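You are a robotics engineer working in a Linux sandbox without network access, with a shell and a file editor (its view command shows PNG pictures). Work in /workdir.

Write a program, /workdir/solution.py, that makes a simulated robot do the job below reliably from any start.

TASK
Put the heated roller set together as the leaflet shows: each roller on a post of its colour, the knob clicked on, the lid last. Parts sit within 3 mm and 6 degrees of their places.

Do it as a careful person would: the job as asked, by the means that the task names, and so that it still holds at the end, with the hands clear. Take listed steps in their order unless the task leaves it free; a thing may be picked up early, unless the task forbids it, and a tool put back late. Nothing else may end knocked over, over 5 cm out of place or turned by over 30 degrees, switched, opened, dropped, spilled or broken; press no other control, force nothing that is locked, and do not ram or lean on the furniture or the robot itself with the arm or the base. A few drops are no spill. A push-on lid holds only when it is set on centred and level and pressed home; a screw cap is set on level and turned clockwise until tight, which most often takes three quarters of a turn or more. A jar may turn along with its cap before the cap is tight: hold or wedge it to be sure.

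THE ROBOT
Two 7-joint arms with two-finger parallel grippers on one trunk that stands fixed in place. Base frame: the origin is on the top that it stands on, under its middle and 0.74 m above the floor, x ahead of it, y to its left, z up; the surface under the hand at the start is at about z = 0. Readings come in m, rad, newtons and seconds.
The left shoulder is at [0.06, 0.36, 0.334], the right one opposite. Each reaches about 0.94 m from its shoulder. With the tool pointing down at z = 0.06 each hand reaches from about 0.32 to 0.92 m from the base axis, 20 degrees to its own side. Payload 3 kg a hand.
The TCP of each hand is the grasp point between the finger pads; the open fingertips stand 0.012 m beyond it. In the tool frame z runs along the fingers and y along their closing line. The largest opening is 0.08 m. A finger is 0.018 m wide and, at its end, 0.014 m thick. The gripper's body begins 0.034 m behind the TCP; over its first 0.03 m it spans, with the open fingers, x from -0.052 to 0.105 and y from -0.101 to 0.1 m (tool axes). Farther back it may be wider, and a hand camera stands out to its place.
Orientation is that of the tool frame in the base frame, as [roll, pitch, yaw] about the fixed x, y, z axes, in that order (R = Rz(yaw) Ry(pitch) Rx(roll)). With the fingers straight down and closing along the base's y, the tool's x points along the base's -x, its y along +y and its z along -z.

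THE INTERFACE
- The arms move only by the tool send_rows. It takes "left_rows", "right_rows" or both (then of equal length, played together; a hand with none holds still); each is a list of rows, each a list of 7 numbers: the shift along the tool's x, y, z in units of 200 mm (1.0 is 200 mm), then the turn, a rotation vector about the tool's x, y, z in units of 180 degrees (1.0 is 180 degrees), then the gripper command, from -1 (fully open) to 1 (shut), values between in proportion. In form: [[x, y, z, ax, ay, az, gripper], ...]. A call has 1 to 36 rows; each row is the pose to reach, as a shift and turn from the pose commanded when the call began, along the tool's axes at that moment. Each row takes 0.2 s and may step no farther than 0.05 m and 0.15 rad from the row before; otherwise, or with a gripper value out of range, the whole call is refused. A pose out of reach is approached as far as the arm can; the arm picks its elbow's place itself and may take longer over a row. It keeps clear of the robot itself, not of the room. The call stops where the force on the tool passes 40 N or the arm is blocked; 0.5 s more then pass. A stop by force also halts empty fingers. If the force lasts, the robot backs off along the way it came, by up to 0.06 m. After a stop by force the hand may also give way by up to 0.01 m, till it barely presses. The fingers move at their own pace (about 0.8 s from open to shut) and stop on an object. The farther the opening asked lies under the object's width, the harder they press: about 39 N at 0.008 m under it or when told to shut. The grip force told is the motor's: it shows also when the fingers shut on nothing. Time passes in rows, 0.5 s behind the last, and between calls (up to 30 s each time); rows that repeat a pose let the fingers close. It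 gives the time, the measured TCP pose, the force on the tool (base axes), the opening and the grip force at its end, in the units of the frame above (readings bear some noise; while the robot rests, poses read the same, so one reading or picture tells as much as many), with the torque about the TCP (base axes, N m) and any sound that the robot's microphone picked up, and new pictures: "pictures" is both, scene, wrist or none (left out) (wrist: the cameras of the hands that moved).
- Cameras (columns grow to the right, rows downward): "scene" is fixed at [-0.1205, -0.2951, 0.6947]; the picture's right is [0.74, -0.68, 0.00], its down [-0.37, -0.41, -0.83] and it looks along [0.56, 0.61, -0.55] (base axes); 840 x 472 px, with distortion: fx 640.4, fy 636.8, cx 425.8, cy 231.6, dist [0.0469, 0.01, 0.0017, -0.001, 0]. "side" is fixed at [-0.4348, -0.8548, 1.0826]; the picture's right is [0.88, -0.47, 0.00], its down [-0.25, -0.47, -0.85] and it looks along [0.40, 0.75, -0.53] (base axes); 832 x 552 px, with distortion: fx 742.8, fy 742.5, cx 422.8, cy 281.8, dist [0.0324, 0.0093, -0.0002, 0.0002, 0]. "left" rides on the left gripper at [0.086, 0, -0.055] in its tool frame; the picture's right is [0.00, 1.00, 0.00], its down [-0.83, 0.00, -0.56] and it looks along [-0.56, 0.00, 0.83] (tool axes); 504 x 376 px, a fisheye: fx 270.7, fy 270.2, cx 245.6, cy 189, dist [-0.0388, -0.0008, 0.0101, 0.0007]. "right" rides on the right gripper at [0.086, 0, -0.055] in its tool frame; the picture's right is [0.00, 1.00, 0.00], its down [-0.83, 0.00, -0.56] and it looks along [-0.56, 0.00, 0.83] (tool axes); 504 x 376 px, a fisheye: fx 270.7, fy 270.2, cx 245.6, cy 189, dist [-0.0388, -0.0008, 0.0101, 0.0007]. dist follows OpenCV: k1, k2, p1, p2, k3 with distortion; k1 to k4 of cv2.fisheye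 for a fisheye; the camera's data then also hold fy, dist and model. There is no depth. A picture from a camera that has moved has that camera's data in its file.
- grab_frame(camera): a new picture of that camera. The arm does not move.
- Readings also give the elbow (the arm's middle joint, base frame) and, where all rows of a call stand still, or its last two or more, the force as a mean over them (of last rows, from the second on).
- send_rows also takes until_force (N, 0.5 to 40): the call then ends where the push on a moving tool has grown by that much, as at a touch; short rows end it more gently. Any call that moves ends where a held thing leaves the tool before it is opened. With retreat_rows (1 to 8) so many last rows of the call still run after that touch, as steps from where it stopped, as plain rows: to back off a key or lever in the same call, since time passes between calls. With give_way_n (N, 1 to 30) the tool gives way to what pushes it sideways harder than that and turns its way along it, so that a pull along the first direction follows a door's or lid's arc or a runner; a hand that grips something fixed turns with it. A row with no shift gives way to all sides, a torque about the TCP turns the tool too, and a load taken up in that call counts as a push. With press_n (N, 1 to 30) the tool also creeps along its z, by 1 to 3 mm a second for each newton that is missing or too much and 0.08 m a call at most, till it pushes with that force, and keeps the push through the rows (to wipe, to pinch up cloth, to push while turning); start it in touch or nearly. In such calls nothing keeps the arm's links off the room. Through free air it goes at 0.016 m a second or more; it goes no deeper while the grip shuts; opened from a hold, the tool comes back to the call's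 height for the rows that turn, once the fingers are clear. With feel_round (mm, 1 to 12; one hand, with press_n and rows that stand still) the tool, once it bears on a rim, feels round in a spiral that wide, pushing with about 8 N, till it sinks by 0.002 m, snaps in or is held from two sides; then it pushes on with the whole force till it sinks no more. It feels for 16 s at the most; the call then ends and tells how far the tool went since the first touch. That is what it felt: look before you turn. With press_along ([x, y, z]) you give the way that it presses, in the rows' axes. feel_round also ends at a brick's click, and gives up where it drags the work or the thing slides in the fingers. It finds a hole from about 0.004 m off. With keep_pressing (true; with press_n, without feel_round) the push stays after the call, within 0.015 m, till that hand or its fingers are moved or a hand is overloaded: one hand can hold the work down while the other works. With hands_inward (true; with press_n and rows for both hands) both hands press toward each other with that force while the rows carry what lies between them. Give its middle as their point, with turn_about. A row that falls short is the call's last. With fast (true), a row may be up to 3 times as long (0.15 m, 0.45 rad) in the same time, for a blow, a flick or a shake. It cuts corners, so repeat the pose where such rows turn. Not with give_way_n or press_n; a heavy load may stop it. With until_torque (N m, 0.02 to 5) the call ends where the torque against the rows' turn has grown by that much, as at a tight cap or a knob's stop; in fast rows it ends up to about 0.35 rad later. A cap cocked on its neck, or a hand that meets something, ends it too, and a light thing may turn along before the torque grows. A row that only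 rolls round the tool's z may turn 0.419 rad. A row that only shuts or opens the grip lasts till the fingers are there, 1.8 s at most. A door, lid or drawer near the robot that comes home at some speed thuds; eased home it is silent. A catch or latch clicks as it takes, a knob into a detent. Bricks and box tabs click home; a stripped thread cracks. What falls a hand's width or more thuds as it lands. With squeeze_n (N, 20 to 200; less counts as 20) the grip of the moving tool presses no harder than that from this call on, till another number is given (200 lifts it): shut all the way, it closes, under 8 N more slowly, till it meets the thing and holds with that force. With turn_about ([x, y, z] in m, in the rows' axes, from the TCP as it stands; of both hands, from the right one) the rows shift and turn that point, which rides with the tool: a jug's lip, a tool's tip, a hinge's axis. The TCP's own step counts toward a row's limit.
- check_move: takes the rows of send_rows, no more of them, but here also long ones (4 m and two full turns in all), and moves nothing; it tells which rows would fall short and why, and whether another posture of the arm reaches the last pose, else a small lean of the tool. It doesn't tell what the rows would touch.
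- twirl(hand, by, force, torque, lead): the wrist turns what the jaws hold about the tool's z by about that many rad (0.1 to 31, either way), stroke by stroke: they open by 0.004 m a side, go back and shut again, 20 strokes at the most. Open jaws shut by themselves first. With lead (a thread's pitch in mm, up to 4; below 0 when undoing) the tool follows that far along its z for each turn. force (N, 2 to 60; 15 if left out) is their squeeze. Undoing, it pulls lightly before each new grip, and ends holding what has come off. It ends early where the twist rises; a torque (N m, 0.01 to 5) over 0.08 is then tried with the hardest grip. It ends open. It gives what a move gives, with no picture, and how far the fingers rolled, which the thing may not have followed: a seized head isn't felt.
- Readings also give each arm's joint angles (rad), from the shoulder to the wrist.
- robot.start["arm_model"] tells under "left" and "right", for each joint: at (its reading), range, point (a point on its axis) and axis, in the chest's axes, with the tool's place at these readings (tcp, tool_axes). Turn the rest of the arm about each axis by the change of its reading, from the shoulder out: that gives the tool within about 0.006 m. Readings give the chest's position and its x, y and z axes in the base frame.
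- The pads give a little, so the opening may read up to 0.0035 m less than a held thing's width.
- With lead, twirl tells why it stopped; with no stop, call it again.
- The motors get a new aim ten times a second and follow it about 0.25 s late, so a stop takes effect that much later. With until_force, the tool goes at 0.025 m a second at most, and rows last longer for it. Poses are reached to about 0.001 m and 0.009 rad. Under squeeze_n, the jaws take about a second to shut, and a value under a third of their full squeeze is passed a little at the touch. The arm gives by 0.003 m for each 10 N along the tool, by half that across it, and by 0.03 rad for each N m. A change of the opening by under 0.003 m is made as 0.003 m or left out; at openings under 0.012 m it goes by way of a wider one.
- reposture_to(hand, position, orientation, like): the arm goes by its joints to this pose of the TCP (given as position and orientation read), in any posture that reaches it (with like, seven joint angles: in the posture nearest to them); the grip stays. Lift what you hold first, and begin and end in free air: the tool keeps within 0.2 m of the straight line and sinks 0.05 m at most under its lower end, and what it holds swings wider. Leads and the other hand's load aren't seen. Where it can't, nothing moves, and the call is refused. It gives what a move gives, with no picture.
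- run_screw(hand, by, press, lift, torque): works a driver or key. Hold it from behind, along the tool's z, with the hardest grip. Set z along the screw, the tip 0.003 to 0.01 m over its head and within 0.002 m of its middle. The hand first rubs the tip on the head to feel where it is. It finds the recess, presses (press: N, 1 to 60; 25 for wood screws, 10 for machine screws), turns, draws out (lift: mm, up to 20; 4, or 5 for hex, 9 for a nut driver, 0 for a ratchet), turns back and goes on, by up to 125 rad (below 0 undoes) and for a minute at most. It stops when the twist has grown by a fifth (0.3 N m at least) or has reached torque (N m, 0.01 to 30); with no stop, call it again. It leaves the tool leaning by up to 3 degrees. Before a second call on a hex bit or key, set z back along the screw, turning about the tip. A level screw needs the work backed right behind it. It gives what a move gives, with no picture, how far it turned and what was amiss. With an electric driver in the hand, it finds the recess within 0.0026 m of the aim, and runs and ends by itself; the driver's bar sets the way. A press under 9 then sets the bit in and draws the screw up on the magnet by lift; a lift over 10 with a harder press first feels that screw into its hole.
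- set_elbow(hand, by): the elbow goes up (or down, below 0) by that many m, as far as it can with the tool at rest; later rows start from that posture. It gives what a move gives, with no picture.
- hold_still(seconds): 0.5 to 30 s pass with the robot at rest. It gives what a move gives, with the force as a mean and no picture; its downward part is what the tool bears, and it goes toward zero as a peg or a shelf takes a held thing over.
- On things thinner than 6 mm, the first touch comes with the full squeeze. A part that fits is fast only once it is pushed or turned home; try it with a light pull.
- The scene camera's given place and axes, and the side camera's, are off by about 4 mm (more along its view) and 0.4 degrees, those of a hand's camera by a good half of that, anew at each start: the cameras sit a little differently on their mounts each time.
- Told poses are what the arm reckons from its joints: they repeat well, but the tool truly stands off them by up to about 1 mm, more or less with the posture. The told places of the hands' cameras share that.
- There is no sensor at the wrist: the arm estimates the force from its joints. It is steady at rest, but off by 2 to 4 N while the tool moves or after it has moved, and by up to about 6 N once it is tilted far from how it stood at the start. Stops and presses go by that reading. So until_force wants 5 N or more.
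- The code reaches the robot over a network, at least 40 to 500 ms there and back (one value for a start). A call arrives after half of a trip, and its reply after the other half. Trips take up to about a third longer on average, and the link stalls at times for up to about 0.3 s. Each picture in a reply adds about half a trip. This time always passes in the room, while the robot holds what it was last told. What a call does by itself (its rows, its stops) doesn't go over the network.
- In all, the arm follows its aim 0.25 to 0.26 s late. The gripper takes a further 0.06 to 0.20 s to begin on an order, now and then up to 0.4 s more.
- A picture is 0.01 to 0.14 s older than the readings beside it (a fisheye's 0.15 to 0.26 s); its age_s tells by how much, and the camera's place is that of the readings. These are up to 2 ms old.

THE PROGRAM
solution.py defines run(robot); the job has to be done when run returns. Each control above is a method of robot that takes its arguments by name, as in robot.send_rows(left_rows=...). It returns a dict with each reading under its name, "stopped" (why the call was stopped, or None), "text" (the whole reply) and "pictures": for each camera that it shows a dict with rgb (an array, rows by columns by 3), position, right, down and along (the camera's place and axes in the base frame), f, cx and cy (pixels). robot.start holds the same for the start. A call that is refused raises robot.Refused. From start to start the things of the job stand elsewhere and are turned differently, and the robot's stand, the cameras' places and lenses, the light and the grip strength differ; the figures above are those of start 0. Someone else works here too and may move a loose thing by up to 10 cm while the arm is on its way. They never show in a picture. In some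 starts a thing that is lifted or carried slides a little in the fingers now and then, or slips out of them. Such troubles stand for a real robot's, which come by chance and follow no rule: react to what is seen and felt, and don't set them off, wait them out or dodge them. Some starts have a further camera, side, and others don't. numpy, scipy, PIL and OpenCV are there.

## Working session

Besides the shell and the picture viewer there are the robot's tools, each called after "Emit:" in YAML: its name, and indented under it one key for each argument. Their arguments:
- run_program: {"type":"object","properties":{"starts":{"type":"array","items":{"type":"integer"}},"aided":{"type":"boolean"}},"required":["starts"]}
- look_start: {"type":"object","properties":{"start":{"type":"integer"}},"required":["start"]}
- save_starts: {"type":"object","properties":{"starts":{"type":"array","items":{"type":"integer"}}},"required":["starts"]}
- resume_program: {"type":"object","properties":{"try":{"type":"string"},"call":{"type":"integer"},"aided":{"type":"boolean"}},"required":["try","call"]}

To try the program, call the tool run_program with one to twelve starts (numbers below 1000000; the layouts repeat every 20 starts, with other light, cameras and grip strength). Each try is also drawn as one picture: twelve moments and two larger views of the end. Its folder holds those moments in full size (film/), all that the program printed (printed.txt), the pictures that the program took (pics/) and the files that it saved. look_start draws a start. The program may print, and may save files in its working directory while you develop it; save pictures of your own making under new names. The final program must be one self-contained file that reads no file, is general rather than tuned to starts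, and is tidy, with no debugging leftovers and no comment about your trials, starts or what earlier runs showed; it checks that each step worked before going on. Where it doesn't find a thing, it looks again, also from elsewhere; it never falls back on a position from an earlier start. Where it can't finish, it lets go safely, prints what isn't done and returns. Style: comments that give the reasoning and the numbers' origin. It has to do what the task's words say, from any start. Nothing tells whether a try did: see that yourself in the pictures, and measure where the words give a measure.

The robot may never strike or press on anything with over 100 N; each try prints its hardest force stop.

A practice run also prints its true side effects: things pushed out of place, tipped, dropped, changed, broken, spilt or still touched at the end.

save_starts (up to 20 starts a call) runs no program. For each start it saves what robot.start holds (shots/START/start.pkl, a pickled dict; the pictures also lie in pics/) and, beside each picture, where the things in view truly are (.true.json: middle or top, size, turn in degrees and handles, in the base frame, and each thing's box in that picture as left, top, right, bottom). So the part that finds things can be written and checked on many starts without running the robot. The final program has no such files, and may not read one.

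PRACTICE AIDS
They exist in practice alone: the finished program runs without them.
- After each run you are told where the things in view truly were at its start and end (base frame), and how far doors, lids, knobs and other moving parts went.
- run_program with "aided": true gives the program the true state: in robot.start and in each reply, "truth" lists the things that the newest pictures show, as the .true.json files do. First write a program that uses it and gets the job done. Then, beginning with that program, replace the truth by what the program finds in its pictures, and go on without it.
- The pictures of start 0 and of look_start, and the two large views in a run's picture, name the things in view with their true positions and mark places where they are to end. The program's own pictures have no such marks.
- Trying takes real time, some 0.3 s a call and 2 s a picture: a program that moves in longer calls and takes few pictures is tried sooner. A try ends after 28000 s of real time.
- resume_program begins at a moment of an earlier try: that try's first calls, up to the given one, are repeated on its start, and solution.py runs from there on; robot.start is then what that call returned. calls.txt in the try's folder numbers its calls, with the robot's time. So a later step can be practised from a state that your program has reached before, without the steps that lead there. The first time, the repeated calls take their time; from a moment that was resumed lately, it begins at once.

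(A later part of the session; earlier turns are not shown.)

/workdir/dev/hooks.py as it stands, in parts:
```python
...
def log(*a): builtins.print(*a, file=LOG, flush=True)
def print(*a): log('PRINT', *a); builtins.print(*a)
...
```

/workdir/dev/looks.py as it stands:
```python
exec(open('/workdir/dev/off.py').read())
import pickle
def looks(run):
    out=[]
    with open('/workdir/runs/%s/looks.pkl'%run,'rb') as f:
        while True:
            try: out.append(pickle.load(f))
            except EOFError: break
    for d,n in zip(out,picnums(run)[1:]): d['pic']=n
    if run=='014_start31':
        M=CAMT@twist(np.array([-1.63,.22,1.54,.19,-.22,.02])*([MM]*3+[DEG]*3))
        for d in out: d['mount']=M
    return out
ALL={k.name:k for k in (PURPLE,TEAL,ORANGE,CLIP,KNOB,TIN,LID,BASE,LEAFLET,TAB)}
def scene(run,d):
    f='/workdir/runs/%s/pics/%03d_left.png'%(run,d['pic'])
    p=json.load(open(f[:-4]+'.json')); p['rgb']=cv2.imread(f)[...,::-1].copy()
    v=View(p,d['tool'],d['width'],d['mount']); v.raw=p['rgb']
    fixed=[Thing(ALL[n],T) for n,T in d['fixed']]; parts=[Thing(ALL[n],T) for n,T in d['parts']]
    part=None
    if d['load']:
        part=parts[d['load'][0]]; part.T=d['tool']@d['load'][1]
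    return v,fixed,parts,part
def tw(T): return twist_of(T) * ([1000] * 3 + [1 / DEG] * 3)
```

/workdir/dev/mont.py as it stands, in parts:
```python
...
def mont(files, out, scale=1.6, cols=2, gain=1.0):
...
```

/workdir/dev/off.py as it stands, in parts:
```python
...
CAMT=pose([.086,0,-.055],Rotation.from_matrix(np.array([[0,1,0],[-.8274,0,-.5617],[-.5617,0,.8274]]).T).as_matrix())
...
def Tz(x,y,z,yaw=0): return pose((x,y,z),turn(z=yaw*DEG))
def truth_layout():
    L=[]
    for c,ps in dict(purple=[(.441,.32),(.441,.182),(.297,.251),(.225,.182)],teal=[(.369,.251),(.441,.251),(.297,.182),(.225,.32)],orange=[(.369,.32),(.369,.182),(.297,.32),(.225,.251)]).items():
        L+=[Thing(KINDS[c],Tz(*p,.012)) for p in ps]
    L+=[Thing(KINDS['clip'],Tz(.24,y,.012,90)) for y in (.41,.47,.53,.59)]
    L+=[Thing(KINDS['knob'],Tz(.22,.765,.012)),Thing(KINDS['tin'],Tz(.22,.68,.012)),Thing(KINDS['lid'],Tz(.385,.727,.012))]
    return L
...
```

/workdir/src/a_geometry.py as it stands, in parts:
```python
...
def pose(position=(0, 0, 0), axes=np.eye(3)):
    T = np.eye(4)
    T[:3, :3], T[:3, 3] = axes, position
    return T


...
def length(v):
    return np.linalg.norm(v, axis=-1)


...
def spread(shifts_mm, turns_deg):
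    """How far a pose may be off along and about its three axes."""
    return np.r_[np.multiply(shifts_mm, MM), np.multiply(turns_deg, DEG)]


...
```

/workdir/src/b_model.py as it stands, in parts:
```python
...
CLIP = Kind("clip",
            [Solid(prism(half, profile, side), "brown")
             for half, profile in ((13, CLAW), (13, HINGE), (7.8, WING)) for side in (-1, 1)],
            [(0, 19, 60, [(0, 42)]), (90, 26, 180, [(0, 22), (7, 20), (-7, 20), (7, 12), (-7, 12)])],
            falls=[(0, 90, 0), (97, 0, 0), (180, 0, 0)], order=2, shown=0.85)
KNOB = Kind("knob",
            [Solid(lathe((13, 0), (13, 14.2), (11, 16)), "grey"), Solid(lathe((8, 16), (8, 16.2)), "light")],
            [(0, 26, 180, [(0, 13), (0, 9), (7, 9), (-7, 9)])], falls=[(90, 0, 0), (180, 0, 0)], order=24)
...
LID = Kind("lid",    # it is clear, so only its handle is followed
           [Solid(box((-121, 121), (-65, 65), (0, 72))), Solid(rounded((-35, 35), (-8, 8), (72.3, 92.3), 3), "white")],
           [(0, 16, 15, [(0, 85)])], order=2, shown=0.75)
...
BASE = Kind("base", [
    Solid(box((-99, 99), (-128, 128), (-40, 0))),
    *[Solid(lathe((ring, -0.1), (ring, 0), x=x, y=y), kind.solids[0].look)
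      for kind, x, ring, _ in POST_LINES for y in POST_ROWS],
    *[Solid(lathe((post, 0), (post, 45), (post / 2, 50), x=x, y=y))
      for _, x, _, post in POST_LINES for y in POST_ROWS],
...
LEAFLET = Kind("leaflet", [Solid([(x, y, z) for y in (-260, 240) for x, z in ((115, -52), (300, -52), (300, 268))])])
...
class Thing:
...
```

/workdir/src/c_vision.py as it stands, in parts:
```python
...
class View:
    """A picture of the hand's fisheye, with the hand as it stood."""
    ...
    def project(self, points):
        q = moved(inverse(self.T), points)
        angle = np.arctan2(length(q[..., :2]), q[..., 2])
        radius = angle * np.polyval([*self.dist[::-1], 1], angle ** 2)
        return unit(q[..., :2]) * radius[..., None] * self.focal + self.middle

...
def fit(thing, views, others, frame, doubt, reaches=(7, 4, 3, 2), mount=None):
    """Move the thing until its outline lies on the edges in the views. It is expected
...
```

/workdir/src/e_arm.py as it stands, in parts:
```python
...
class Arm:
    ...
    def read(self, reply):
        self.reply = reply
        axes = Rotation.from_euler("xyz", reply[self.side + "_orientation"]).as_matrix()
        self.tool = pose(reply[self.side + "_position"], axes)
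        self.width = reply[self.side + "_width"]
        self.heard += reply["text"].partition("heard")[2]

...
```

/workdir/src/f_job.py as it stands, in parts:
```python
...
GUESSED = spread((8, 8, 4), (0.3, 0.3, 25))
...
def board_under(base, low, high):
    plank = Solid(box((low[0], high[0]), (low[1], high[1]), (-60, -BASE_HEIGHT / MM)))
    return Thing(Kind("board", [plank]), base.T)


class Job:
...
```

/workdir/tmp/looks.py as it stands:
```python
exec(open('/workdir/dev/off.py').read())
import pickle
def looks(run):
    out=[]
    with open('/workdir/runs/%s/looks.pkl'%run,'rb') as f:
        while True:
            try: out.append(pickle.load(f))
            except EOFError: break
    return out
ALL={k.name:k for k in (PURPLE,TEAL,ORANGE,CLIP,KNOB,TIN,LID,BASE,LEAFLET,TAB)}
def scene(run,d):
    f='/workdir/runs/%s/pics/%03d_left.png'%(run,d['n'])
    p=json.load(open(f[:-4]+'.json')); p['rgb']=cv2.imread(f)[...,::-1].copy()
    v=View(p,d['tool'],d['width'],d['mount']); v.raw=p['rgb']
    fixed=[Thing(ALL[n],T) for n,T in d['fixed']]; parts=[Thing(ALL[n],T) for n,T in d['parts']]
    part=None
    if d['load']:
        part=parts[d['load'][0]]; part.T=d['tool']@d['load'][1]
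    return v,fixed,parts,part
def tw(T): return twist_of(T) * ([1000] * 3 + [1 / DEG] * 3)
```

Emit:
run_program:
  starts: [1,2,4,5,7,8,10,12,14,17]

```text
start 1: the program ran to its end; ended at 53 s after 26 calls; force stops 0; side effects: none; picture: runs/016_start1/film.png
truly, at the start (base frame, m): large heated roller middle [0.225, 0.182, 0.043], turned -90.0 degrees; large heated roller middle [0.297, 0.251, 0.043], turned -90.0 degrees; large heated roller middle [0.441, 0.32, 0.043], turned -90.0 degrees; large heated roller middle [0.441, 0.182, 0.043], turned -90.0 degrees; medium heated roller middle [0.225, 0.32, 0.043], turned -90.0 degrees; medium heated roller middle [0.297, 0.182, 0.043], turned -90.0 degrees; medium heated roller middle [0.369, 0.251, 0.043], turned -90.0 degrees; medium heated roller middle [0.441, 0.251, 0.043], turned -90.0 degrees; small heated roller middle [0.225, 0.251, 0.043], turned -90.0 degrees; small heated roller middle [0.297, 0.32, 0.043], turned -90.0 degrees; small heated roller middle [0.369, 0.32, 0.043], turned -90.0 degrees; small heated roller middle [0.369, 0.182, 0.043], turned -90.0 degrees; claw clip middle [0.24, 0.59, 0.035], turned -90.0 degrees; claw clip middle [0.24, 0.53, 0.035], turned -90.0 degrees; claw clip middle [0.24, 0.47, 0.035], turned -90.0 degrees; claw clip middle [0.24, 0.41, 0.035], turned -90.0 degrees
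truly, at the end (base frame, m): large heated roller middle [0.225, 0.182, 0.043], turned -90.0 degrees; large heated roller middle [0.297, 0.251, 0.043], turned -90.0 degrees; large heated roller middle [0.441, 0.32, 0.043], turned -90.0 degrees; large heated roller middle [0.441, 0.182, 0.043], turned -90.0 degrees; medium heated roller middle [0.225, 0.32, 0.043], turned -90.0 degrees; medium heated roller middle [0.297, 0.182, 0.043], turned -90.0 degrees; medium heated roller middle [0.369, 0.251, 0.043], turned -90.0 degrees; medium heated roller middle [0.441, 0.251, 0.043], turned -90.0 degrees; small heated roller middle [0.225, 0.251, 0.043], turned -90.0 degrees; small heated roller middle [0.297, 0.32, 0.043], turned -90.0 degrees; small heated roller middle [0.369, 0.32, 0.043], turned -90.0 degrees; small heated roller middle [0.369, 0.182, 0.043], turned -90.0 degrees; claw clip middle [0.24, 0.59, 0.035], turned -90.0 degrees; claw clip middle [0.24, 0.53, 0.035], turned -90.0 degrees; claw clip middle [0.24, 0.47, 0.035], turned -90.0 degrees; claw clip middle [0.24, 0.41, 0.035], turned -90.0 degrees
and (job.parts.index(job.load[0]), job.load[1]), stage=[f.name for f in traceback.extract_stack() if f.name in ('survey', 'find_base', 'pick', 'aim_at', 'carry_out')][-1], T=None), open('looks.pkl', 'ab'))
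                                                                                                                                                                                                                                                  ~~~~~~~~~~~~~~~~~~~~~~~~~~~~~~~~~~~~~~~~~~~~~~~~~~~~~~~~~~~~~~~~~~~~~~~~~~~~~~~~~~~~~~~~~~~~~~~~~~~~~~~~~~~~~~~^^^^
IndexError: list index out of range

start 2: the program ran to its end; ended at 55 s after 26 calls; force stops 0; side effects: none; picture: runs/016_start2/film.png
truly, at the start (base frame, m): large heated roller middle [0.225, 0.182, 0.043], turned -90.0 degrees; large heated roller middle [0.297, 0.251, 0.043], turned -90.0 degrees; large heated roller middle [0.441, 0.32, 0.043], turned -90.0 degrees; large heated roller middle [0.441, 0.182, 0.043], turned -90.0 degrees; medium heated roller middle [0.225, 0.32, 0.043], turned -90.0 degrees; medium heated roller middle [0.297, 0.182, 0.043], turned -90.0 degrees; medium heated roller middle [0.369, 0.251, 0.043], turned -90.0 degrees; medium heated roller middle [0.441, 0.251, 0.043], turned -90.0 degrees; small heated roller middle [0.225, 0.251, 0.043], turned -90.0 degrees; small heated roller middle [0.297, 0.32, 0.043], turned -90.0 degrees; small heated roller middle [0.369, 0.32, 0.043], turned -90.0 degrees; small heated roller middle [0.369, 0.182, 0.043], turned -90.0 degrees; claw clip middle [0.24, 0.59, 0.035], turned -90.0 degrees; claw clip middle [0.24, 0.53, 0.035], turned -90.0 degrees; claw clip middle [0.24, 0.47, 0.035], turned -90.0 degrees; claw clip middle [0.24, 0.41, 0.035], turned -90.0 degrees
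truly, at the end (base frame, m): large heated roller middle [0.225, 0.182, 0.043], turned -90.0 degrees; large heated roller middle [0.297, 0.251, 0.043], turned -90.0 degrees; large heated roller middle [0.441, 0.32, 0.043], turned -90.0 degrees; large heated roller middle [0.441, 0.182, 0.043], turned -90.0 degrees; medium heated roller middle [0.225, 0.32, 0.043], turned -90.0 degrees; medium heated roller middle [0.297, 0.182, 0.043], turned -90.0 degrees; medium heated roller middle [0.369, 0.251, 0.043], turned -90.0 degrees; medium heated roller middle [0.441, 0.251, 0.043], turned -90.0 degrees; small heated roller middle [0.225, 0.251, 0.043], turned -90.0 degrees; small heated roller middle [0.297, 0.32, 0.043], turned -90.0 degrees; small heated roller middle [0.369, 0.32, 0.043], turned -90.0 degrees; small heated roller middle [0.369, 0.182, 0.043], turned -90.0 degrees; claw clip middle [0.24, 0.59, 0.035], turned -90.0 degrees; claw clip middle [0.24, 0.53, 0.035], turned -90.0 degrees; claw clip middle [0.24, 0.47, 0.035], turned -90.0 degrees; claw clip middle [0.24, 0.41, 0.035], turned -90.0 degrees
and (job.parts.index(job.load[0]), job.load[1]), stage=[f.name for f in traceback.extract_stack() if f.name in ('survey', 'find_base', 'pick', 'aim_at', 'carry_out')][-1], T=None), open('looks.pkl', 'ab'))
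                                                                                                                                                                                                                                                  ~~~~~~~~~~~~~~~~~~~~~~~~~~~~~~~~~~~~~~~~~~~~~~~~~~~~~~~~~~~~~~~~~~~~~~~~~~~~~~~~~~~~~~~~~~~~~~~~~~~~~~~~~~~~~~~^^^^
IndexError: list index out of range

start 4: the program ran to its end; ended at 53 s after 26 calls; force stops 0; side effects: none; picture: runs/016_start4/film.png
truly, at the start (base frame, m): large heated roller middle [0.225, 0.182, 0.043], turned -90.0 degrees; large heated roller middle [0.297, 0.251, 0.043], turned -90.0 degrees; large heated roller middle [0.441, 0.32, 0.043], turned -90.0 degrees; large heated roller middle [0.441, 0.182, 0.043], turned -90.0 degrees; medium heated roller middle [0.225, 0.32, 0.043], turned -90.0 degrees; medium heated roller middle [0.297, 0.182, 0.043], turned -90.0 degrees; medium heated roller middle [0.369, 0.251, 0.043], turned -90.0 degrees; medium heated roller middle [0.441, 0.251, 0.043], turned -90.0 degrees; small heated roller middle [0.225, 0.251, 0.043], turned -90.0 degrees; small heated roller middle [0.297, 0.32, 0.043], turned -90.0 degrees; small heated roller middle [0.369, 0.32, 0.043], turned -90.0 degrees; small heated roller middle [0.369, 0.182, 0.043], turned -90.0 degrees; claw clip middle [0.24, 0.59, 0.035], turned -90.0 degrees; claw clip middle [0.24, 0.53, 0.035], turned -90.0 degrees; claw clip middle [0.24, 0.47, 0.035], turned -90.0 degrees; claw clip middle [0.24, 0.41, 0.035], turned -90.0 degrees
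truly, at the end (base frame, m): large heated roller middle [0.225, 0.182, 0.043], turned -90.0 degrees; large heated roller middle [0.297, 0.251, 0.043], turned -90.0 degrees; large heated roller middle [0.441, 0.32, 0.043], turned -90.0 degrees; large heated roller middle [0.441, 0.182, 0.043], turned -90.0 degrees; medium heated roller middle [0.225, 0.32, 0.043], turned -90.0 degrees; medium heated roller middle [0.297, 0.182, 0.043], turned -90.0 degrees; medium heated roller middle [0.369, 0.251, 0.043], turned -90.0 degrees; medium heated roller middle [0.441, 0.251, 0.043], turned -90.0 degrees; small heated roller middle [0.225, 0.251, 0.043], turned -90.0 degrees; small heated roller middle [0.297, 0.32, 0.043], turned -90.0 degrees; small heated roller middle [0.369, 0.32, 0.043], turned -90.0 degrees; small heated roller middle [0.369, 0.182, 0.043], turned -90.0 degrees; claw clip middle [0.24, 0.59, 0.035], turned -90.0 degrees; claw clip middle [0.24, 0.53, 0.035], turned -90.0 degrees; claw clip middle [0.24, 0.47, 0.035], turned -90.0 degrees; claw clip middle [0.24, 0.41, 0.035], turned -90.0 degrees
and (job.parts.index(job.load[0]), job.load[1]), stage=[f.name for f in traceback.extract_stack() if f.name in ('survey', 'find_base', 'pick', 'aim_at', 'carry_out')][-1], T=None), open('looks.pkl', 'ab'))
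                                                                                                                                                                                                                                                  ~~~~~~~~~~~~~~~~~~~~~~~~~~~~~~~~~~~~~~~~~~~~~~~~~~~~~~~~~~~~~~~~~~~~~~~~~~~~~~~~~~~~~~~~~~~~~~~~~~~~~~~~~~~~~~~^^^^
IndexError: list index out of range

start 5: the program ran to its end; ended at 55 s after 26 calls; force stops 0; side effects: none; picture: runs/016_start5/film.png
truly, at the start (base frame, m): large heated roller middle [0.225, 0.182, 0.043], turned -90.0 degrees; large heated roller middle [0.297, 0.251, 0.043], turned -90.0 degrees; large heated roller middle [0.441, 0.32, 0.043], turned -90.0 degrees; large heated roller middle [0.441, 0.182, 0.043], turned -90.0 degrees; medium heated roller middle [0.225, 0.32, 0.043], turned -90.0 degrees; medium heated roller middle [0.297, 0.182, 0.043], turned -90.0 degrees; medium heated roller middle [0.369, 0.251, 0.043], turned -90.0 degrees; medium heated roller middle [0.441, 0.251, 0.043], turned -90.0 degrees; small heated roller middle [0.225, 0.251, 0.043], turned -90.0 degrees; small heated roller middle [0.297, 0.32, 0.043], turned -90.0 degrees; small heated roller middle [0.369, 0.32, 0.043], turned -90.0 degrees; small heated roller middle [0.369, 0.182, 0.043], turned -90.0 degrees; claw clip middle [0.24, 0.59, 0.035], turned -90.0 degrees; claw clip middle [0.24, 0.53, 0.035], turned -90.0 degrees; claw clip middle [0.24, 0.47, 0.035], turned -90.0 degrees; claw clip middle [0.24, 0.41, 0.035], turned -90.0 degrees
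truly, at the end (base frame, m): large heated roller middle [0.225, 0.182, 0.043], turned -90.0 degrees; large heated roller middle [0.297, 0.251, 0.043], turned -90.0 degrees; large heated roller middle [0.441, 0.32, 0.043], turned -90.0 degrees; large heated roller middle [0.441, 0.182, 0.043], turned -90.0 degrees; medium heated roller middle [0.225, 0.32, 0.043], turned -90.0 degrees; medium heated roller middle [0.297, 0.182, 0.043], turned -90.0 degrees; medium heated roller middle [0.369, 0.251, 0.043], turned -90.0 degrees; medium heated roller middle [0.441, 0.251, 0.043], turned -90.0 degrees; small heated roller middle [0.225, 0.251, 0.043], turned -90.0 degrees; small heated roller middle [0.297, 0.32, 0.043], turned -90.0 degrees; small heated roller middle [0.369, 0.32, 0.043], turned -90.0 degrees; small heated roller middle [0.369, 0.182, 0.043], turned -90.0 degrees; claw clip middle [0.24, 0.59, 0.035], turned -90.0 degrees; claw clip middle [0.24, 0.53, 0.035], turned -90.0 degrees; claw clip middle [0.24, 0.47, 0.035], turned -90.0 degrees; claw clip middle [0.24, 0.41, 0.035], turned -90.0 degrees
and (job.parts.index(job.load[0]), job.load[1]), stage=[f.name for f in traceback.extract_stack() if f.name in ('survey', 'find_base', 'pick', 'aim_at', 'carry_out')][-1], T=None), open('looks.pkl', 'ab'))
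                                                                                                                                                                                                                                                  ~~~~~~~~~~~~~~~~~~~~~~~~~~~~~~~~~~~~~~~~~~~~~~~~~~~~~~~~~~~~~~~~~~~~~~~~~~~~~~~~~~~~~~~~~~~~~~~~~~~~~~~~~~~~~~~^^^^
IndexError: list index out of range

start 7: the program ran to its end; ended at 59 s after 26 calls; force stops 0; side effects: none; picture: runs/016_start7/film.png
truly, at the start (base frame, m): large heated roller middle [0.225, 0.182, 0.043], turned -90.0 degrees; large heated roller middle [0.297, 0.251, 0.043], turned -90.0 degrees; large heated roller middle [0.441, 0.32, 0.043], turned -90.0 degrees; large heated roller middle [0.441, 0.182, 0.043], turned -90.0 degrees; medium heated roller middle [0.225, 0.32, 0.043], turned -90.0 degrees; medium heated roller middle [0.297, 0.182, 0.043], turned -90.0 degrees; medium heated roller middle [0.369, 0.251, 0.043], turned -90.0 degrees; medium heated roller middle [0.441, 0.251, 0.043], turned -90.0 degrees; small heated roller middle [0.225, 0.251, 0.043], turned -90.0 degrees; small heated roller middle [0.297, 0.32, 0.043], turned -90.0 degrees; small heated roller middle [0.369, 0.32, 0.043], turned -90.0 degrees; small heated roller middle [0.369, 0.182, 0.043], turned -90.0 degrees; claw clip middle [0.24, 0.59, 0.035], turned -90.0 degrees; claw clip middle [0.24, 0.53, 0.035], turned -90.0 degrees; claw clip middle [0.24, 0.47, 0.035], turned -90.0 degrees; claw clip middle [0.24, 0.41, 0.035], turned -90.0 degrees
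truly, at the end (base frame, m): large heated roller middle [0.225, 0.182, 0.043], turned -90.0 degrees; large heated roller middle [0.297, 0.251, 0.043], turned -90.0 degrees; large heated roller middle [0.441, 0.32, 0.043], turned -90.0 degrees; large heated roller middle [0.441, 0.182, 0.043], turned -90.0 degrees; medium heated roller middle [0.225, 0.32, 0.043], turned -90.0 degrees; medium heated roller middle [0.297, 0.182, 0.043], turned -90.0 degrees; medium heated roller middle [0.369, 0.251, 0.043], turned -90.0 degrees; medium heated roller middle [0.441, 0.251, 0.043], turned -90.0 degrees; small heated roller middle [0.225, 0.251, 0.043], turned -90.0 degrees; small heated roller middle [0.297, 0.32, 0.043], turned -90.0 degrees; small heated roller middle [0.369, 0.32, 0.043], turned -90.0 degrees; small heated roller middle [0.369, 0.182, 0.043], turned -90.0 degrees; claw clip middle [0.24, 0.59, 0.035], turned -90.0 degrees; claw clip middle [0.24, 0.53, 0.035], turned -90.0 degrees; claw clip middle [0.24, 0.47, 0.035], turned -90.0 degrees; claw clip middle [0.24, 0.41, 0.035], turned -90.0 degrees
and (job.parts.index(job.load[0]), job.load[1]), stage=[f.name for f in traceback.extract_stack() if f.name in ('survey', 'find_base', 'pick', 'aim_at', 'carry_out')][-1], T=None), open('looks.pkl', 'ab'))
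                                                                                                                                                                                                                                                  ~~~~~~~~~~~~~~~~~~~~~~~~~~~~~~~~~~~~~~~~~~~~~~~~~~~~~~~~~~~~~~~~~~~~~~~~~~~~~~~~~~~~~~~~~~~~~~~~~~~~~~~~~~~~~~~^^^^
IndexError: list index out of range

start 8: the program ran to its end; ended at 59 s after 26 calls; force stops 0; side effects: none; picture: runs/016_start8/film.png
truly, at the start (base frame, m): large heated roller middle [0.225, 0.182, 0.043], turned -90.0 degrees; large heated roller middle [0.297, 0.251, 0.043], turned -90.0 degrees; large heated roller middle [0.441, 0.32, 0.043], turned -90.0 degrees; large heated roller middle [0.441, 0.182, 0.043], turned -90.0 degrees; medium heated roller middle [0.225, 0.32, 0.043], turned -90.0 degrees; medium heated roller middle [0.297, 0.182, 0.043], turned -90.0 degrees; medium heated roller middle [0.369, 0.251, 0.043], turned -90.0 degrees; medium heated roller middle [0.441, 0.251, 0.043], turned -90.0 degrees; small heated roller middle [0.225, 0.251, 0.043], turned -90.0 degrees; small heated roller middle [0.297, 0.32, 0.043], turned -90.0 degrees; small heated roller middle [0.369, 0.32, 0.043], turned -90.0 degrees; small heated roller middle [0.369, 0.182, 0.043], turned -90.0 degrees; claw clip middle [0.24, 0.59, 0.035], turned -90.0 degrees; claw clip middle [0.24, 0.53, 0.035], turned -90.0 degrees; claw clip middle [0.24, 0.47, 0.035], turned -90.0 degrees; claw clip middle [0.24, 0.41, 0.035], turned -90.0 degrees
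truly, at the end (base frame, m): large heated roller middle [0.225, 0.182, 0.043], turned -90.0 degrees; large heated roller middle [0.297, 0.251, 0.043], turned -90.0 degrees; large heated roller middle [0.441, 0.32, 0.043], turned -90.0 degrees; large heated roller middle [0.441, 0.182, 0.043], turned -90.0 degrees; medium heated roller middle [0.225, 0.32, 0.043], turned -90.0 degrees; medium heated roller middle [0.297, 0.182, 0.043], turned -90.0 degrees; medium heated roller middle [0.369, 0.251, 0.043], turned -90.0 degrees; medium heated roller middle [0.441, 0.251, 0.043], turned -90.0 degrees; small heated roller middle [0.225, 0.251, 0.043], turned -90.0 degrees; small heated roller middle [0.297, 0.32, 0.043], turned -90.0 degrees; small heated roller middle [0.369, 0.32, 0.043], turned -90.0 degrees; small heated roller middle [0.369, 0.182, 0.043], turned -90.0 degrees; claw clip middle [0.24, 0.59, 0.035], turned -90.0 degrees; claw clip middle [0.24, 0.53, 0.035], turned -90.0 degrees; claw clip middle [0.24, 0.47, 0.035], turned -90.0 degrees; claw clip middle [0.24, 0.41, 0.035], turned -90.0 degrees
and (job.parts.index(job.load[0]), job.load[1]), stage=[f.name for f in traceback.extract_stack() if f.name in ('survey', 'find_base', 'pick', 'aim_at', 'carry_out')][-1], T=None), open('looks.pkl', 'ab'))
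                                                                                                                                                                                                                                                  ~~~~~~~~~~~~~~~~~~~~~~~~~~~~~~~~~~~~~~~~~~~~~~~~~~~~~~~~~~~~~~~~~~~~~~~~~~~~~~~~~~~~~~~~~~~~~~~~~~~~~~~~~~~~~~~^^^^
IndexError: list index out of range

start 10: the program ran to its end; ended at 55 s after 26 calls; force stops 0; side effects: none; picture: runs/016_start10/film.png
truly, at the start (base frame, m): large heated roller middle [0.225, 0.182, 0.043], turned -90.0 degrees; large heated roller middle [0.297, 0.251, 0.043], turned -90.0 degrees; large heated roller middle [0.441, 0.32, 0.043], turned -90.0 degrees; large heated roller middle [0.441, 0.182, 0.043], turned -90.0 degrees; medium heated roller middle [0.225, 0.32, 0.043], turned -90.0 degrees; medium heated roller middle [0.297, 0.182, 0.043], turned -90.0 degrees; medium heated roller middle [0.369, 0.251, 0.043], turned -90.0 degrees; medium heated roller middle [0.441, 0.251, 0.043], turned -90.0 degrees; small heated roller middle [0.225, 0.251, 0.043], turned -90.0 degrees; small heated roller middle [0.297, 0.32, 0.043], turned -90.0 degrees; small heated roller middle [0.369, 0.32, 0.043], turned -90.0 degrees; small heated roller middle [0.369, 0.182, 0.043], turned -90.0 degrees; claw clip middle [0.24, 0.59, 0.035], turned -90.0 degrees; claw clip middle [0.24, 0.53, 0.035], turned -90.0 degrees; claw clip middle [0.24, 0.47, 0.035], turned -90.0 degrees; claw clip middle [0.24, 0.41, 0.035], turned -90.0 degrees
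truly, at the end (base frame, m): large heated roller middle [0.225, 0.182, 0.043], turned -90.0 degrees; large heated roller middle [0.297, 0.251, 0.043], turned -90.0 degrees; large heated roller middle [0.441, 0.32, 0.043], turned -90.0 degrees; large heated roller middle [0.441, 0.182, 0.043], turned -90.0 degrees; medium heated roller middle [0.225, 0.32, 0.043], turned -90.0 degrees; medium heated roller middle [0.297, 0.182, 0.043], turned -90.0 degrees; medium heated roller middle [0.369, 0.251, 0.043], turned -90.0 degrees; medium heated roller middle [0.441, 0.251, 0.043], turned -90.0 degrees; small heated roller middle [0.225, 0.251, 0.043], turned -90.0 degrees; small heated roller middle [0.297, 0.32, 0.043], turned -90.0 degrees; small heated roller middle [0.369, 0.32, 0.043], turned -90.0 degrees; small heated roller middle [0.369, 0.182, 0.043], turned -90.0 degrees; claw clip middle [0.24, 0.59, 0.035], turned -90.0 degrees; claw clip middle [0.24, 0.53, 0.035], turned -90.0 degrees; claw clip middle [0.24, 0.47, 0.035], turned -90.0 degrees; claw clip middle [0.24, 0.41, 0.035], turned -90.0 degrees
and (job.parts.index(job.load[0]), job.load[1]), stage=[f.name for f in traceback.extract_stack() if f.name in ('survey', 'find_base', 'pick', 'aim_at', 'carry_out')][-1], T=None), open('looks.pkl', 'ab'))
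                                                                                                                                                                                                                                                  ~~~~~~~~~~~~~~~~~~~~~~~~~~~~~~~~~~~~~~~~~~~~~~~~~~~~~~~~~~~~~~~~~~~~~~~~~~~~~~~~~~~~~~~~~~~~~~~~~~~~~~~~~~~~~~~^^^^
IndexError: list index out of range

start 12: the program ran to its end; ended at 59 s after 26 calls; force stops 0; side effects: none; picture: runs/016_start12/film.png
truly, at the start (base frame, m): large heated roller middle [0.225, 0.182, 0.043], turned -90.0 degrees; large heated roller middle [0.297, 0.251, 0.043], turned -90.0 degrees; large heated roller middle [0.441, 0.32, 0.043], turned -90.0 degrees; large heated roller middle [0.441, 0.182, 0.043], turned -90.0 degrees; medium heated roller middle [0.225, 0.32, 0.043], turned -90.0 degrees; medium heated roller middle [0.297, 0.182, 0.043], turned -90.0 degrees; medium heated roller middle [0.369, 0.251, 0.043], turned -90.0 degrees; medium heated roller middle [0.441, 0.251, 0.043], turned -90.0 degrees; small heated roller middle [0.225, 0.251, 0.043], turned -90.0 degrees; small heated roller middle [0.297, 0.32, 0.043], turned -90.0 degrees; small heated roller middle [0.369, 0.32, 0.043], turned -90.0 degrees; small heated roller middle [0.369, 0.182, 0.043], turned -90.0 degrees; claw clip middle [0.24, 0.59, 0.035], turned -90.0 degrees; claw clip middle [0.24, 0.53, 0.035], turned -90.0 degrees; claw clip middle [0.24, 0.47, 0.035], turned -90.0 degrees; claw clip middle [0.24, 0.41, 0.035], turned -90.0 degrees
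truly, at the end (base frame, m): large heated roller middle [0.225, 0.182, 0.043], turned -90.0 degrees; large heated roller middle [0.297, 0.251, 0.043], turned -90.0 degrees; large heated roller middle [0.441, 0.32, 0.043], turned -90.0 degrees; large heated roller middle [0.441, 0.182, 0.043], turned -90.0 degrees; medium heated roller middle [0.225, 0.32, 0.043], turned -90.0 degrees; medium heated roller middle [0.297, 0.182, 0.043], turned -90.0 degrees; medium heated roller middle [0.369, 0.251, 0.043], turned -90.0 degrees; medium heated roller middle [0.441, 0.251, 0.043], turned -90.0 degrees; small heated roller middle [0.225, 0.251, 0.043], turned -90.0 degrees; small heated roller middle [0.297, 0.32, 0.043], turned -90.0 degrees; small heated roller middle [0.369, 0.32, 0.043], turned -90.0 degrees; small heated roller middle [0.369, 0.182, 0.043], turned -90.0 degrees; claw clip middle [0.24, 0.59, 0.035], turned -90.0 degrees; claw clip middle [0.24, 0.53, 0.035], turned -90.0 degrees; claw clip middle [0.24, 0.47, 0.035], turned -90.0 degrees; claw clip middle [0.24, 0.41, 0.035], turned -90.0 degrees
and (job.parts.index(job.load[0]), job.load[1]), stage=[f.name for f in traceback.extract_stack() if f.name in ('survey', 'find_base', 'pick', 'aim_at', 'carry_out')][-1], T=None), open('looks.pkl', 'ab'))
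                                                                                                                                                                                                                                                  ~~~~~~~~~~~~~~~~~~~~~~~~~~~~~~~~~~~~~~~~~~~~~~~~~~~~~~~~~~~~~~~~~~~~~~~~~~~~~~~~~~~~~~~~~~~~~~~~~~~~~~~~~~~~~~~^^^^
IndexError: list index out of range

start 14: the program ran to its end; ended at 56 s after 26 calls; force stops 0; side effects: none; picture: runs/016_start14/film.png
truly, at the start (base frame, m): large heated roller middle [0.225, 0.182, 0.043], turned -90.0 degrees; large heated roller middle [0.297, 0.251, 0.043], turned -90.0 degrees; large heated roller middle [0.441, 0.32, 0.043], turned -90.0 degrees; large heated roller middle [0.441, 0.182, 0.043], turned -90.0 degrees; medium heated roller middle [0.225, 0.32, 0.043], turned -90.0 degrees; medium heated roller middle [0.297, 0.182, 0.043], turned -90.0 degrees; medium heated roller middle [0.369, 0.251, 0.043], turned -90.0 degrees; medium heated roller middle [0.441, 0.251, 0.043], turned -90.0 degrees; small heated roller middle [0.225, 0.251, 0.043], turned -90.0 degrees; small heated roller middle [0.297, 0.32, 0.043], turned -90.0 degrees; small heated roller middle [0.369, 0.32, 0.043], turned -90.0 degrees; small heated roller middle [0.369, 0.182, 0.043], turned -90.0 degrees; claw clip middle [0.24, 0.59, 0.035], turned -90.0 degrees; claw clip middle [0.24, 0.53, 0.035], turned -90.0 degrees; claw clip middle [0.24, 0.47, 0.035], turned -90.0 degrees; claw clip middle [0.24, 0.41, 0.035], turned -90.0 degrees
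truly, at the end (base frame, m): large heated roller middle [0.225, 0.182, 0.043], turned -90.0 degrees; large heated roller middle [0.297, 0.251, 0.043], turned -90.0 degrees; large heated roller middle [0.441, 0.32, 0.043], turned -90.0 degrees; large heated roller middle [0.441, 0.182, 0.043], turned -90.0 degrees; medium heated roller middle [0.225, 0.32, 0.043], turned -90.0 degrees; medium heated roller middle [0.297, 0.182, 0.043], turned -90.0 degrees; medium heated roller middle [0.369, 0.251, 0.043], turned -90.0 degrees; medium heated roller middle [0.441, 0.251, 0.043], turned -90.0 degrees; small heated roller middle [0.225, 0.251, 0.043], turned -90.0 degrees; small heated roller middle [0.297, 0.32, 0.043], turned -90.0 degrees; small heated roller middle [0.369, 0.32, 0.043], turned -90.0 degrees; small heated roller middle [0.369, 0.182, 0.043], turned -90.0 degrees; claw clip middle [0.24, 0.59, 0.035], turned -90.0 degrees; claw clip middle [0.24, 0.53, 0.035], turned -90.0 degrees; claw clip middle [0.24, 0.47, 0.035], turned -90.0 degrees; claw clip middle [0.24, 0.41, 0.035], turned -90.0 degrees
and (job.parts.index(job.load[0]), job.load[1]), stage=[f.name for f in traceback.extract_stack() if f.name in ('survey', 'find_base', 'pick', 'aim_at', 'carry_out')][-1], T=None), open('looks.pkl', 'ab'))
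                                                                                                                                                                                                                                                  ~~~~~~~~~~~~~~~~~~~~~~~~~~~~~~~~~~~~~~~~~~~~~~~~~~~~~~~~~~~~~~~~~~~~~~~~~~~~~~~~~~~~~~~~~~~~~~~~~~~~~~~~~~~~~~~^^^^
IndexError: list index out of range

start 17: the program ran to its end; ended at 59 s after 26 calls; force stops 0; side effects: none; picture: runs/016_start17/film.png
truly, at the start (base frame, m): large heated roller middle [0.225, 0.182, 0.043], turned -90.0 degrees; large heated roller middle [0.297, 0.251, 0.043], turned -90.0 degrees; large heated roller middle [0.441, 0.32, 0.043], turned -90.0 degrees; large heated roller middle [0.441, 0.182, 0.043], turned -90.0 degrees; medium heated roller middle [0.225, 0.32, 0.043], turned -90.0 degrees; medium heated roller middle [0.297, 0.182, 0.043], turned -90.0 degrees; medium heated roller middle [0.369, 0.251, 0.043], turned -90.0 degrees; medium heated roller middle [0.441, 0.251, 0.043], turned -90.0 degrees; small heated roller middle [0.225, 0.251, 0.043], turned -90.0 degrees; small heated roller middle [0.297, 0.32, 0.043], turned -90.0 degrees; small heated roller middle [0.369, 0.32, 0.043], turned -90.0 degrees; small heated roller middle [0.369, 0.182, 0.043], turned -90.0 degrees; claw clip middle [0.24, 0.59, 0.035], turned -90.0 degrees; claw clip middle [0.24, 0.53, 0.035], turned -90.0 degrees; claw clip middle [0.24, 0.47, 0.035], turned -90.0 degrees; claw clip middle [0.24, 0.41, 0.035], turned -90.0 degrees
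truly, at the end (base frame, m): large heated roller middle [0.225, 0.182, 0.043], turned -90.0 degrees; large heated roller middle [0.297, 0.251, 0.043], turned -90.0 degrees; large heated roller middle [0.441, 0.32, 0.043], turned -90.0 degrees; large heated roller middle [0.441, 0.182, 0.043], turned -90.0 degrees; medium heated roller middle [0.225, 0.32, 0.043], turned -90.0 degrees; medium heated roller middle [0.297, 0.182, 0.043], turned -90.0 degrees; medium heated roller middle [0.369, 0.251, 0.043], turned -90.0 degrees; medium heated roller middle [0.441, 0.251, 0.043], turned -90.0 degrees; small heated roller middle [0.225, 0.251, 0.043], turned -90.0 degrees; small heated roller middle [0.297, 0.32, 0.043], turned -90.0 degrees; small heated roller middle [0.369, 0.32, 0.043], turned -90.0 degrees; small heated roller middle [0.369, 0.182, 0.043], turned -90.0 degrees; claw clip middle [0.24, 0.59, 0.035], turned -90.0 degrees; claw clip middle [0.24, 0.53, 0.035], turned -90.0 degrees; claw clip middle [0.24, 0.47, 0.035], turned -90.0 degrees; claw clip middle [0.24, 0.41, 0.035], turned -90.0 degrees
and (job.parts.index(job.load[0]), job.load[1]), stage=[f.name for f in traceback.extract_stack() if f.name in ('survey', 'find_base', 'pick', 'aim_at', 'carry_out')][-1], T=None), open('looks.pkl', 'ab'))
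                                                                                                                                                                                                                                                  ~~~~~~~~~~~~~~~~~~~~~~~~~~~~~~~~~~~~~~~~~~~~~~~~~~~~~~~~~~~~~~~~~~~~~~~~~~~~~~~~~~~~~~~~~~~~~~~~~~~~~~~~~~~~~~~^^^^
IndexError: list index out of range
```

```bash
cd /workdir; sed -i "s/stage=\[f.name for f in traceback.extract_stack() if f.name in ('survey', 'find_base', 'pick', 'aim_at', 'carry_out')\]/stage=(['other'] + [f.name for f in traceback.extract_stack() if f.name in ('survey', 'find_base', 'pick', 'aim_at', 'carry_out')])/" dev/hooks.py; grep -h BASE runs/016_*/log.txt; cat >> dev/looks.py <<'E'
def survey_views(run,k=7):
    V=[scene(run,d)[0] for d in looks(run)[:k]]
    for v in V: v.T=v.tool@CAMT
    b=Thing(BASE,Tz(.4,.495,.052))
    r=fit(b,V,[],b.T,spread((5,5,3),(.1,.1,2)),(9,7,5,4,3,2,2),mount=spread((3,3,3),(.3,.3,.3)))
    return V,b
class R: start={'left_orientation':[3.14,0,3.14],'left_position':[.4,.4,.3],'left_width':.08,'text':'','pictures':{'left':dict(position=[0,0,0],right=[1,0,0],down=[0,1,0],along=[0,0,1])}}
def fresh_job(b):
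    job=Job(R); job.base=b; job.fixed=[b,Thing(LEAFLET,b.T)]; job.board=board_under(b,(-900,-900),(900,900)); return job
E
cat > tmp/t13.py <<'E'
exec(open('/workdir/dev/looks.py').read())
ims=[]
for run in sorted(glob.glob('runs/016_*')):
    run=run[5:]
    V,b=survey_views(run); T=truth_layout(); out={}
    for t in T:
        t.T[2,3]=b.T[2,3]-.04
    for t in T:
        q=Thing(t.kind,t.T); r=fit(q,V,[b]+[x for x in T if x is not t],pose(q.centre),GUESSED)
        out.setdefault(t.kind.name[:4],[]).append((r[0],r[1],length((q.T-t.T)[:3,3])*1000))
    print(run[4:],*['%s %.2f %d %.1f |'%(k,min(x[0] for x in o),min(x[1] for x in o),max(x[2] for x in o)) for k,o in out.items()])
    ims.append(V[1].raw[...,::-1])
mont(ims,'tmp/o.png',.75,4)
E
python3 tmp/t13.py
```

```text
BASE [400.4 494.9  51.4  -0.   -0.1  -0. ] mount [ 0.2 -0.8 -1.4 -0.3  0.2 -0.1]
BASE [400.1 494.8  52.8  -0.1  -0.   -0.1] mount [ 0.5  3.3  1.8  0.  -0.1  0.2]
BASE [400.4 494.7  53.3  -0.2  -0.   -0.2] mount [ 0.7  1.3 -2.8 -0.1 -0.1  0.3]
BASE [400.  494.6  53.4  -0.2  -0.   -0.1] mount [ 1.6  0.3 -0.8  0.  -0.2 -0.2]
BASE [399.6 494.5  54.   -0.1  -0.1  -0.1] mount [-0.1 -0.4 -1.6  0.2  0.2  0. ]
BASE [400.2 495.2  52.8  -0.1  -0.1  -0. ] mount [-2.6  2.3 -3.2  0.   0.1 -0.1]
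BASE [400.2 494.3  53.6  -0.1   0.   -0. ] mount [-0.7  1.1  3.4 -0.2  0.2  0.3]
BASE [399.9 495.   53.   -0.   -0.    0.1] mount [-0.1  0.7  0.9 -0.1  0.1 -0.1]
BASE [400.  495.5  52.8  -0.   -0.    0.1] mount [ 0.3  1.2 -1.7 -0.1  0.1  0.1]
BASE [400.1 494.6  52.9  -0.   -0.   -0.1] mount [ 1.3  1.5 -3.6 -0.1 -0.1  0.2]
start1 purp 0.96 176 1.4 | teal 0.99 173 1.1 | oran 0.81 174 1.5 | clip 0.76 224 2.9 | knob 0.84 69 2.3 | tin 0.83 194 2.0 | lid 0.41 102 1.3 |
start10 purp 0.98 187 1.3 | teal 0.99 181 1.3 | oran 0.96 180 1.0 | clip 0.77 230 2.3 | knob 0.82 55 0.5 | tin 0.87 186 0.6 | lid 0.37 136 1.0 |
start12 purp 0.92 180 1.4 | teal 0.96 181 2.3 | oran 0.89 181 1.4 | clip 0.70 227 3.5 | knob 0.84 55 1.0 | tin 0.81 190 2.6 | lid 0.41 103 2.6 |
start14 purp 0.92 179 3.1 | teal 0.93 177 3.0 | oran 0.81 177 2.2 | clip 0.69 232 3.6 | knob 0.81 58 1.4 | tin 0.85 192 1.3 | lid 0.42 102 1.1 |
start17 purp 0.86 168 3.0 | teal 0.94 178 1.4 | oran 0.92 176 1.7 | clip 0.66 234 3.3 | knob 0.86 63 1.5 | tin 0.85 194 0.6 | lid 0.40 100 0.9 |
start2 purp 0.97 167 2.4 | teal 0.98 180 2.4 | oran 0.89 174 1.9 | clip 0.73 233 2.9 | knob 0.86 57 0.5 | tin 0.87 189 0.9 | lid 0.37 112 0.9 |
start4 purp 0.97 191 3.0 | teal 0.98 182 2.7 | oran 0.96 182 2.2 | clip 0.68 229 3.0 | knob 0.84 70 2.0 | tin 0.85 184 1.4 | lid 0.44 123 1.5 |
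start5 purp 0.95 175 2.0 | teal 0.98 175 1.2 | oran 0.97 173 1.4 | clip 0.73 219 2.3 | knob 0.86 57 0.7 | tin 0.86 189 1.5 | lid 0.45 94 0.8 |
start7 purp 0.94 179 2.1 | teal 0.97 180 1.3 | oran 0.98 181 1.3 | clip 0.68 224 3.8 | knob 0.88 56 0.7 | tin 0.87 191 0.9 | lid 0.38 93 3.2 |
start8 purp 0.94 178 2.0 | teal 0.98 182 1.5 | oran 0.95 181 1.1 | clip 0.76 225 2.2 | knob 0.92 50 0.8 | tin 0.82 192 1.7 | lid 0.45 103 0.6 |
```

View /workdir/tmp/o.png

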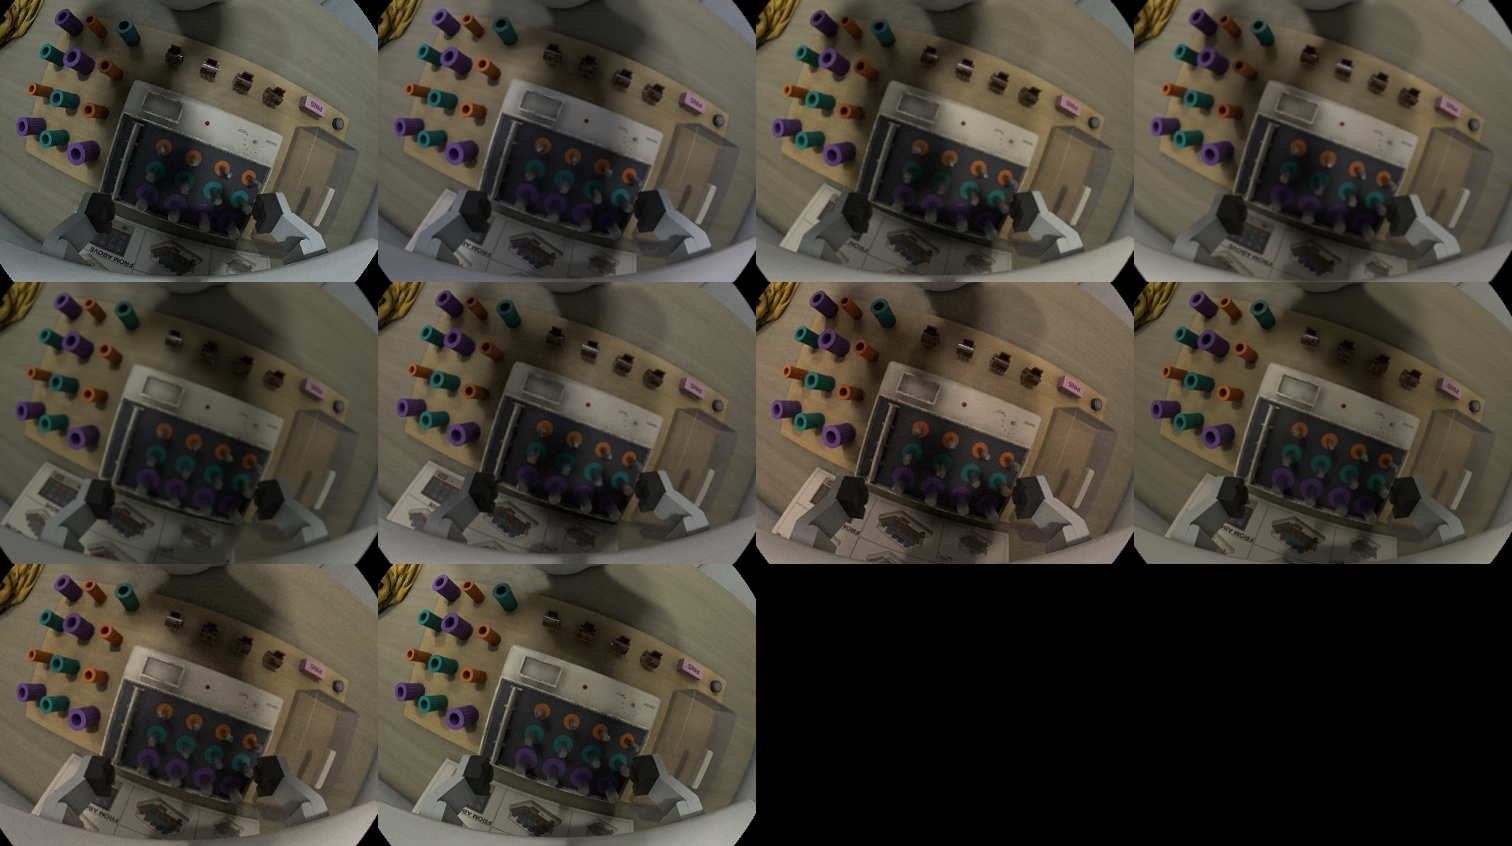

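```bash
cd /workdir; cat > tmp/t14.py <<'E'
exec(open('/workdir/dev/looks.py').read())
runs=[r[5:] for r in sorted(glob.glob('runs/016_*'))][:6]
D={r:survey_views(r) for r in runs}
D['31']=survey_views('014_start31',11)
L=looks('014_start31')
import itertools
def mk(thr,tang,cap,W):
    def search(self, points, steps, look, reach):
        offsets = np.arange(-reach - 3, reach + 3.1, 0.5)
        start = self.project(points); n=(self.project(points + steps) - start)
        grid = np.float32(start[:, None] + offsets[:, None] * n[:, None])
        t=np.float32(n[:,None,::-1]*(1,-1))
        rgb = np.mean([cv2.remap(self.rgb, grid+k*t, None, cv2.INTER_LINEAR, borderMode=cv2.BORDER_REPLICATE) for k in tang],0)
        values=np.log(rgb+6); values=values@np.array([[W[0]/3]*3,[W[1],-W[1],0],[0,-W[2],W[2]]]).T
        k = np.arange(6, len(offsets) - 6)
        drop = length(sum(values[:, k - j] - values[:, k + j] for j in (2, 3, 4)) / 3)
        best = np.argmax(np.minimum(drop,cap+.2*drop*cap/.6) * np.exp(-(offsets[k] / (1.5 * reach)) ** 2), 1)
        rows = np.arange(len(points))
        colours = rgb[rows[:, None], k[best, None] + np.arange(-5, 6)]
        outer = colours[:, -2:].mean(1, keepdims=True)
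        span = colours[:, :2].mean(1, keepdims=True) - outer
        share = np.clip(((colours - outer) * span).sum(-1) / ((span ** 2).sum(-1) + 1e-6), -0.1, 1.1)
        return np.where(drop[rows, best] > thr, offsets[k[best]] - 2.75 + share.sum(1) / 2, np.nan)
    return search
rng=np.random.default_rng(0)
for kind,T0 in ((LID,Tz(.385,.727,.013)),(CLIP,Tz(.24,.53,.013,90)),(KNOB,Tz(.22,.765,.013))):
  for par in [(.25,(0,),.6,(1.5,1.5,1.2)),(.25,(-2,-1,0,1,2),.6,(2.5,3,2.5)),(.25,(-2,-1,0,1,2),.3,(2,3,2.5)),(.25,(-1.5,0,1.5),.3,(1.5,3,2.5))]:
    View.search=mk(*par); s=[];f=[]
    for r,(V,b) in D.items():
        q=Thing(kind,T0); s.append(fit(q,V,[b],pose(q.centre),GUESSED)[0])
        for k in range(6):
            q=Thing(kind,Tz(rng.uniform(.2,.5),rng.uniform(.0,.7),.013,rng.uniform(0,180))); x=fit(q,V,[b],pose(q.centre),GUESSED); f.append(x[0]*x[1]/(x[1]+10))
    print(kind.name,par,np.array(s),'false',np.percentile(f,[50,90,100]))
E
python3 tmp/t14.py
```

```text
lid (0.25, (0,), 0.6, (1.5, 1.5, 1.2)) [0.48 0.39 0.42 0.41 0.41 0.43 0.52] false [0.19 0.29 0.34]
lid (0.25, (-2, -1, 0, 1, 2), 0.6, (2.5, 3, 2.5)) [0.64 0.67 0.72 0.61 0.68 0.66 0.67] false [0.29 0.39 0.48]
lid (0.25, (-2, -1, 0, 1, 2), 0.3, (2, 3, 2.5)) [0.62 0.52 0.53 0.51 0.57 0.52 0.64] false [0.27 0.47 0.51]
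lid (0.25, (-1.5, 0, 1.5), 0.3, (1.5, 3, 2.5)) [0.5  0.39 0.45 0.42 0.41 0.41 0.56] false [0.24 0.42 0.53]
clip (0.25, (0,), 0.6, (1.5, 1.5, 1.2)) [0.76 0.79 0.72 0.67 0.67 0.74 0.72] false [0.22 0.44 0.59]
clip (0.25, (-2, -1, 0, 1, 2), 0.6, (2.5, 3, 2.5)) [0.83 0.85 0.77 0.75 0.73 0.8  0.81] false [0.26 0.5  0.66]
clip (0.25, (-2, -1, 0, 1, 2), 0.3, (2, 3, 2.5)) [0.87 0.88 0.8  0.82 0.78 0.84 0.86] false [0.31 0.52 0.62]
clip (0.25, (-1.5, 0, 1.5), 0.3, (1.5, 3, 2.5)) [0.87 0.87 0.79 0.82 0.76 0.86 0.85] false [0.34 0.57 0.79]
knob (0.25, (0,), 0.6, (1.5, 1.5, 1.2)) [0.81 0.88 0.9  0.88 0.86 0.85 0.86] false [0.22 0.4  0.46]
knob (0.25, (-2, -1, 0, 1, 2), 0.6, (2.5, 3, 2.5)) [0.83 0.91 0.92 0.91 0.9  0.89 0.9 ] false [0.26 0.48 0.56]
knob (0.25, (-2, -1, 0, 1, 2), 0.3, (2, 3, 2.5)) [0.88 0.97 0.98 0.96 0.97 0.97 0.95] false [0.13 0.44 0.67]
knob (0.25, (-1.5, 0, 1.5), 0.3, (1.5, 3, 2.5)) [0.87 0.95 0.95 0.94 0.96 0.94 0.9 ] false [0.13 0.38 0.47]
```

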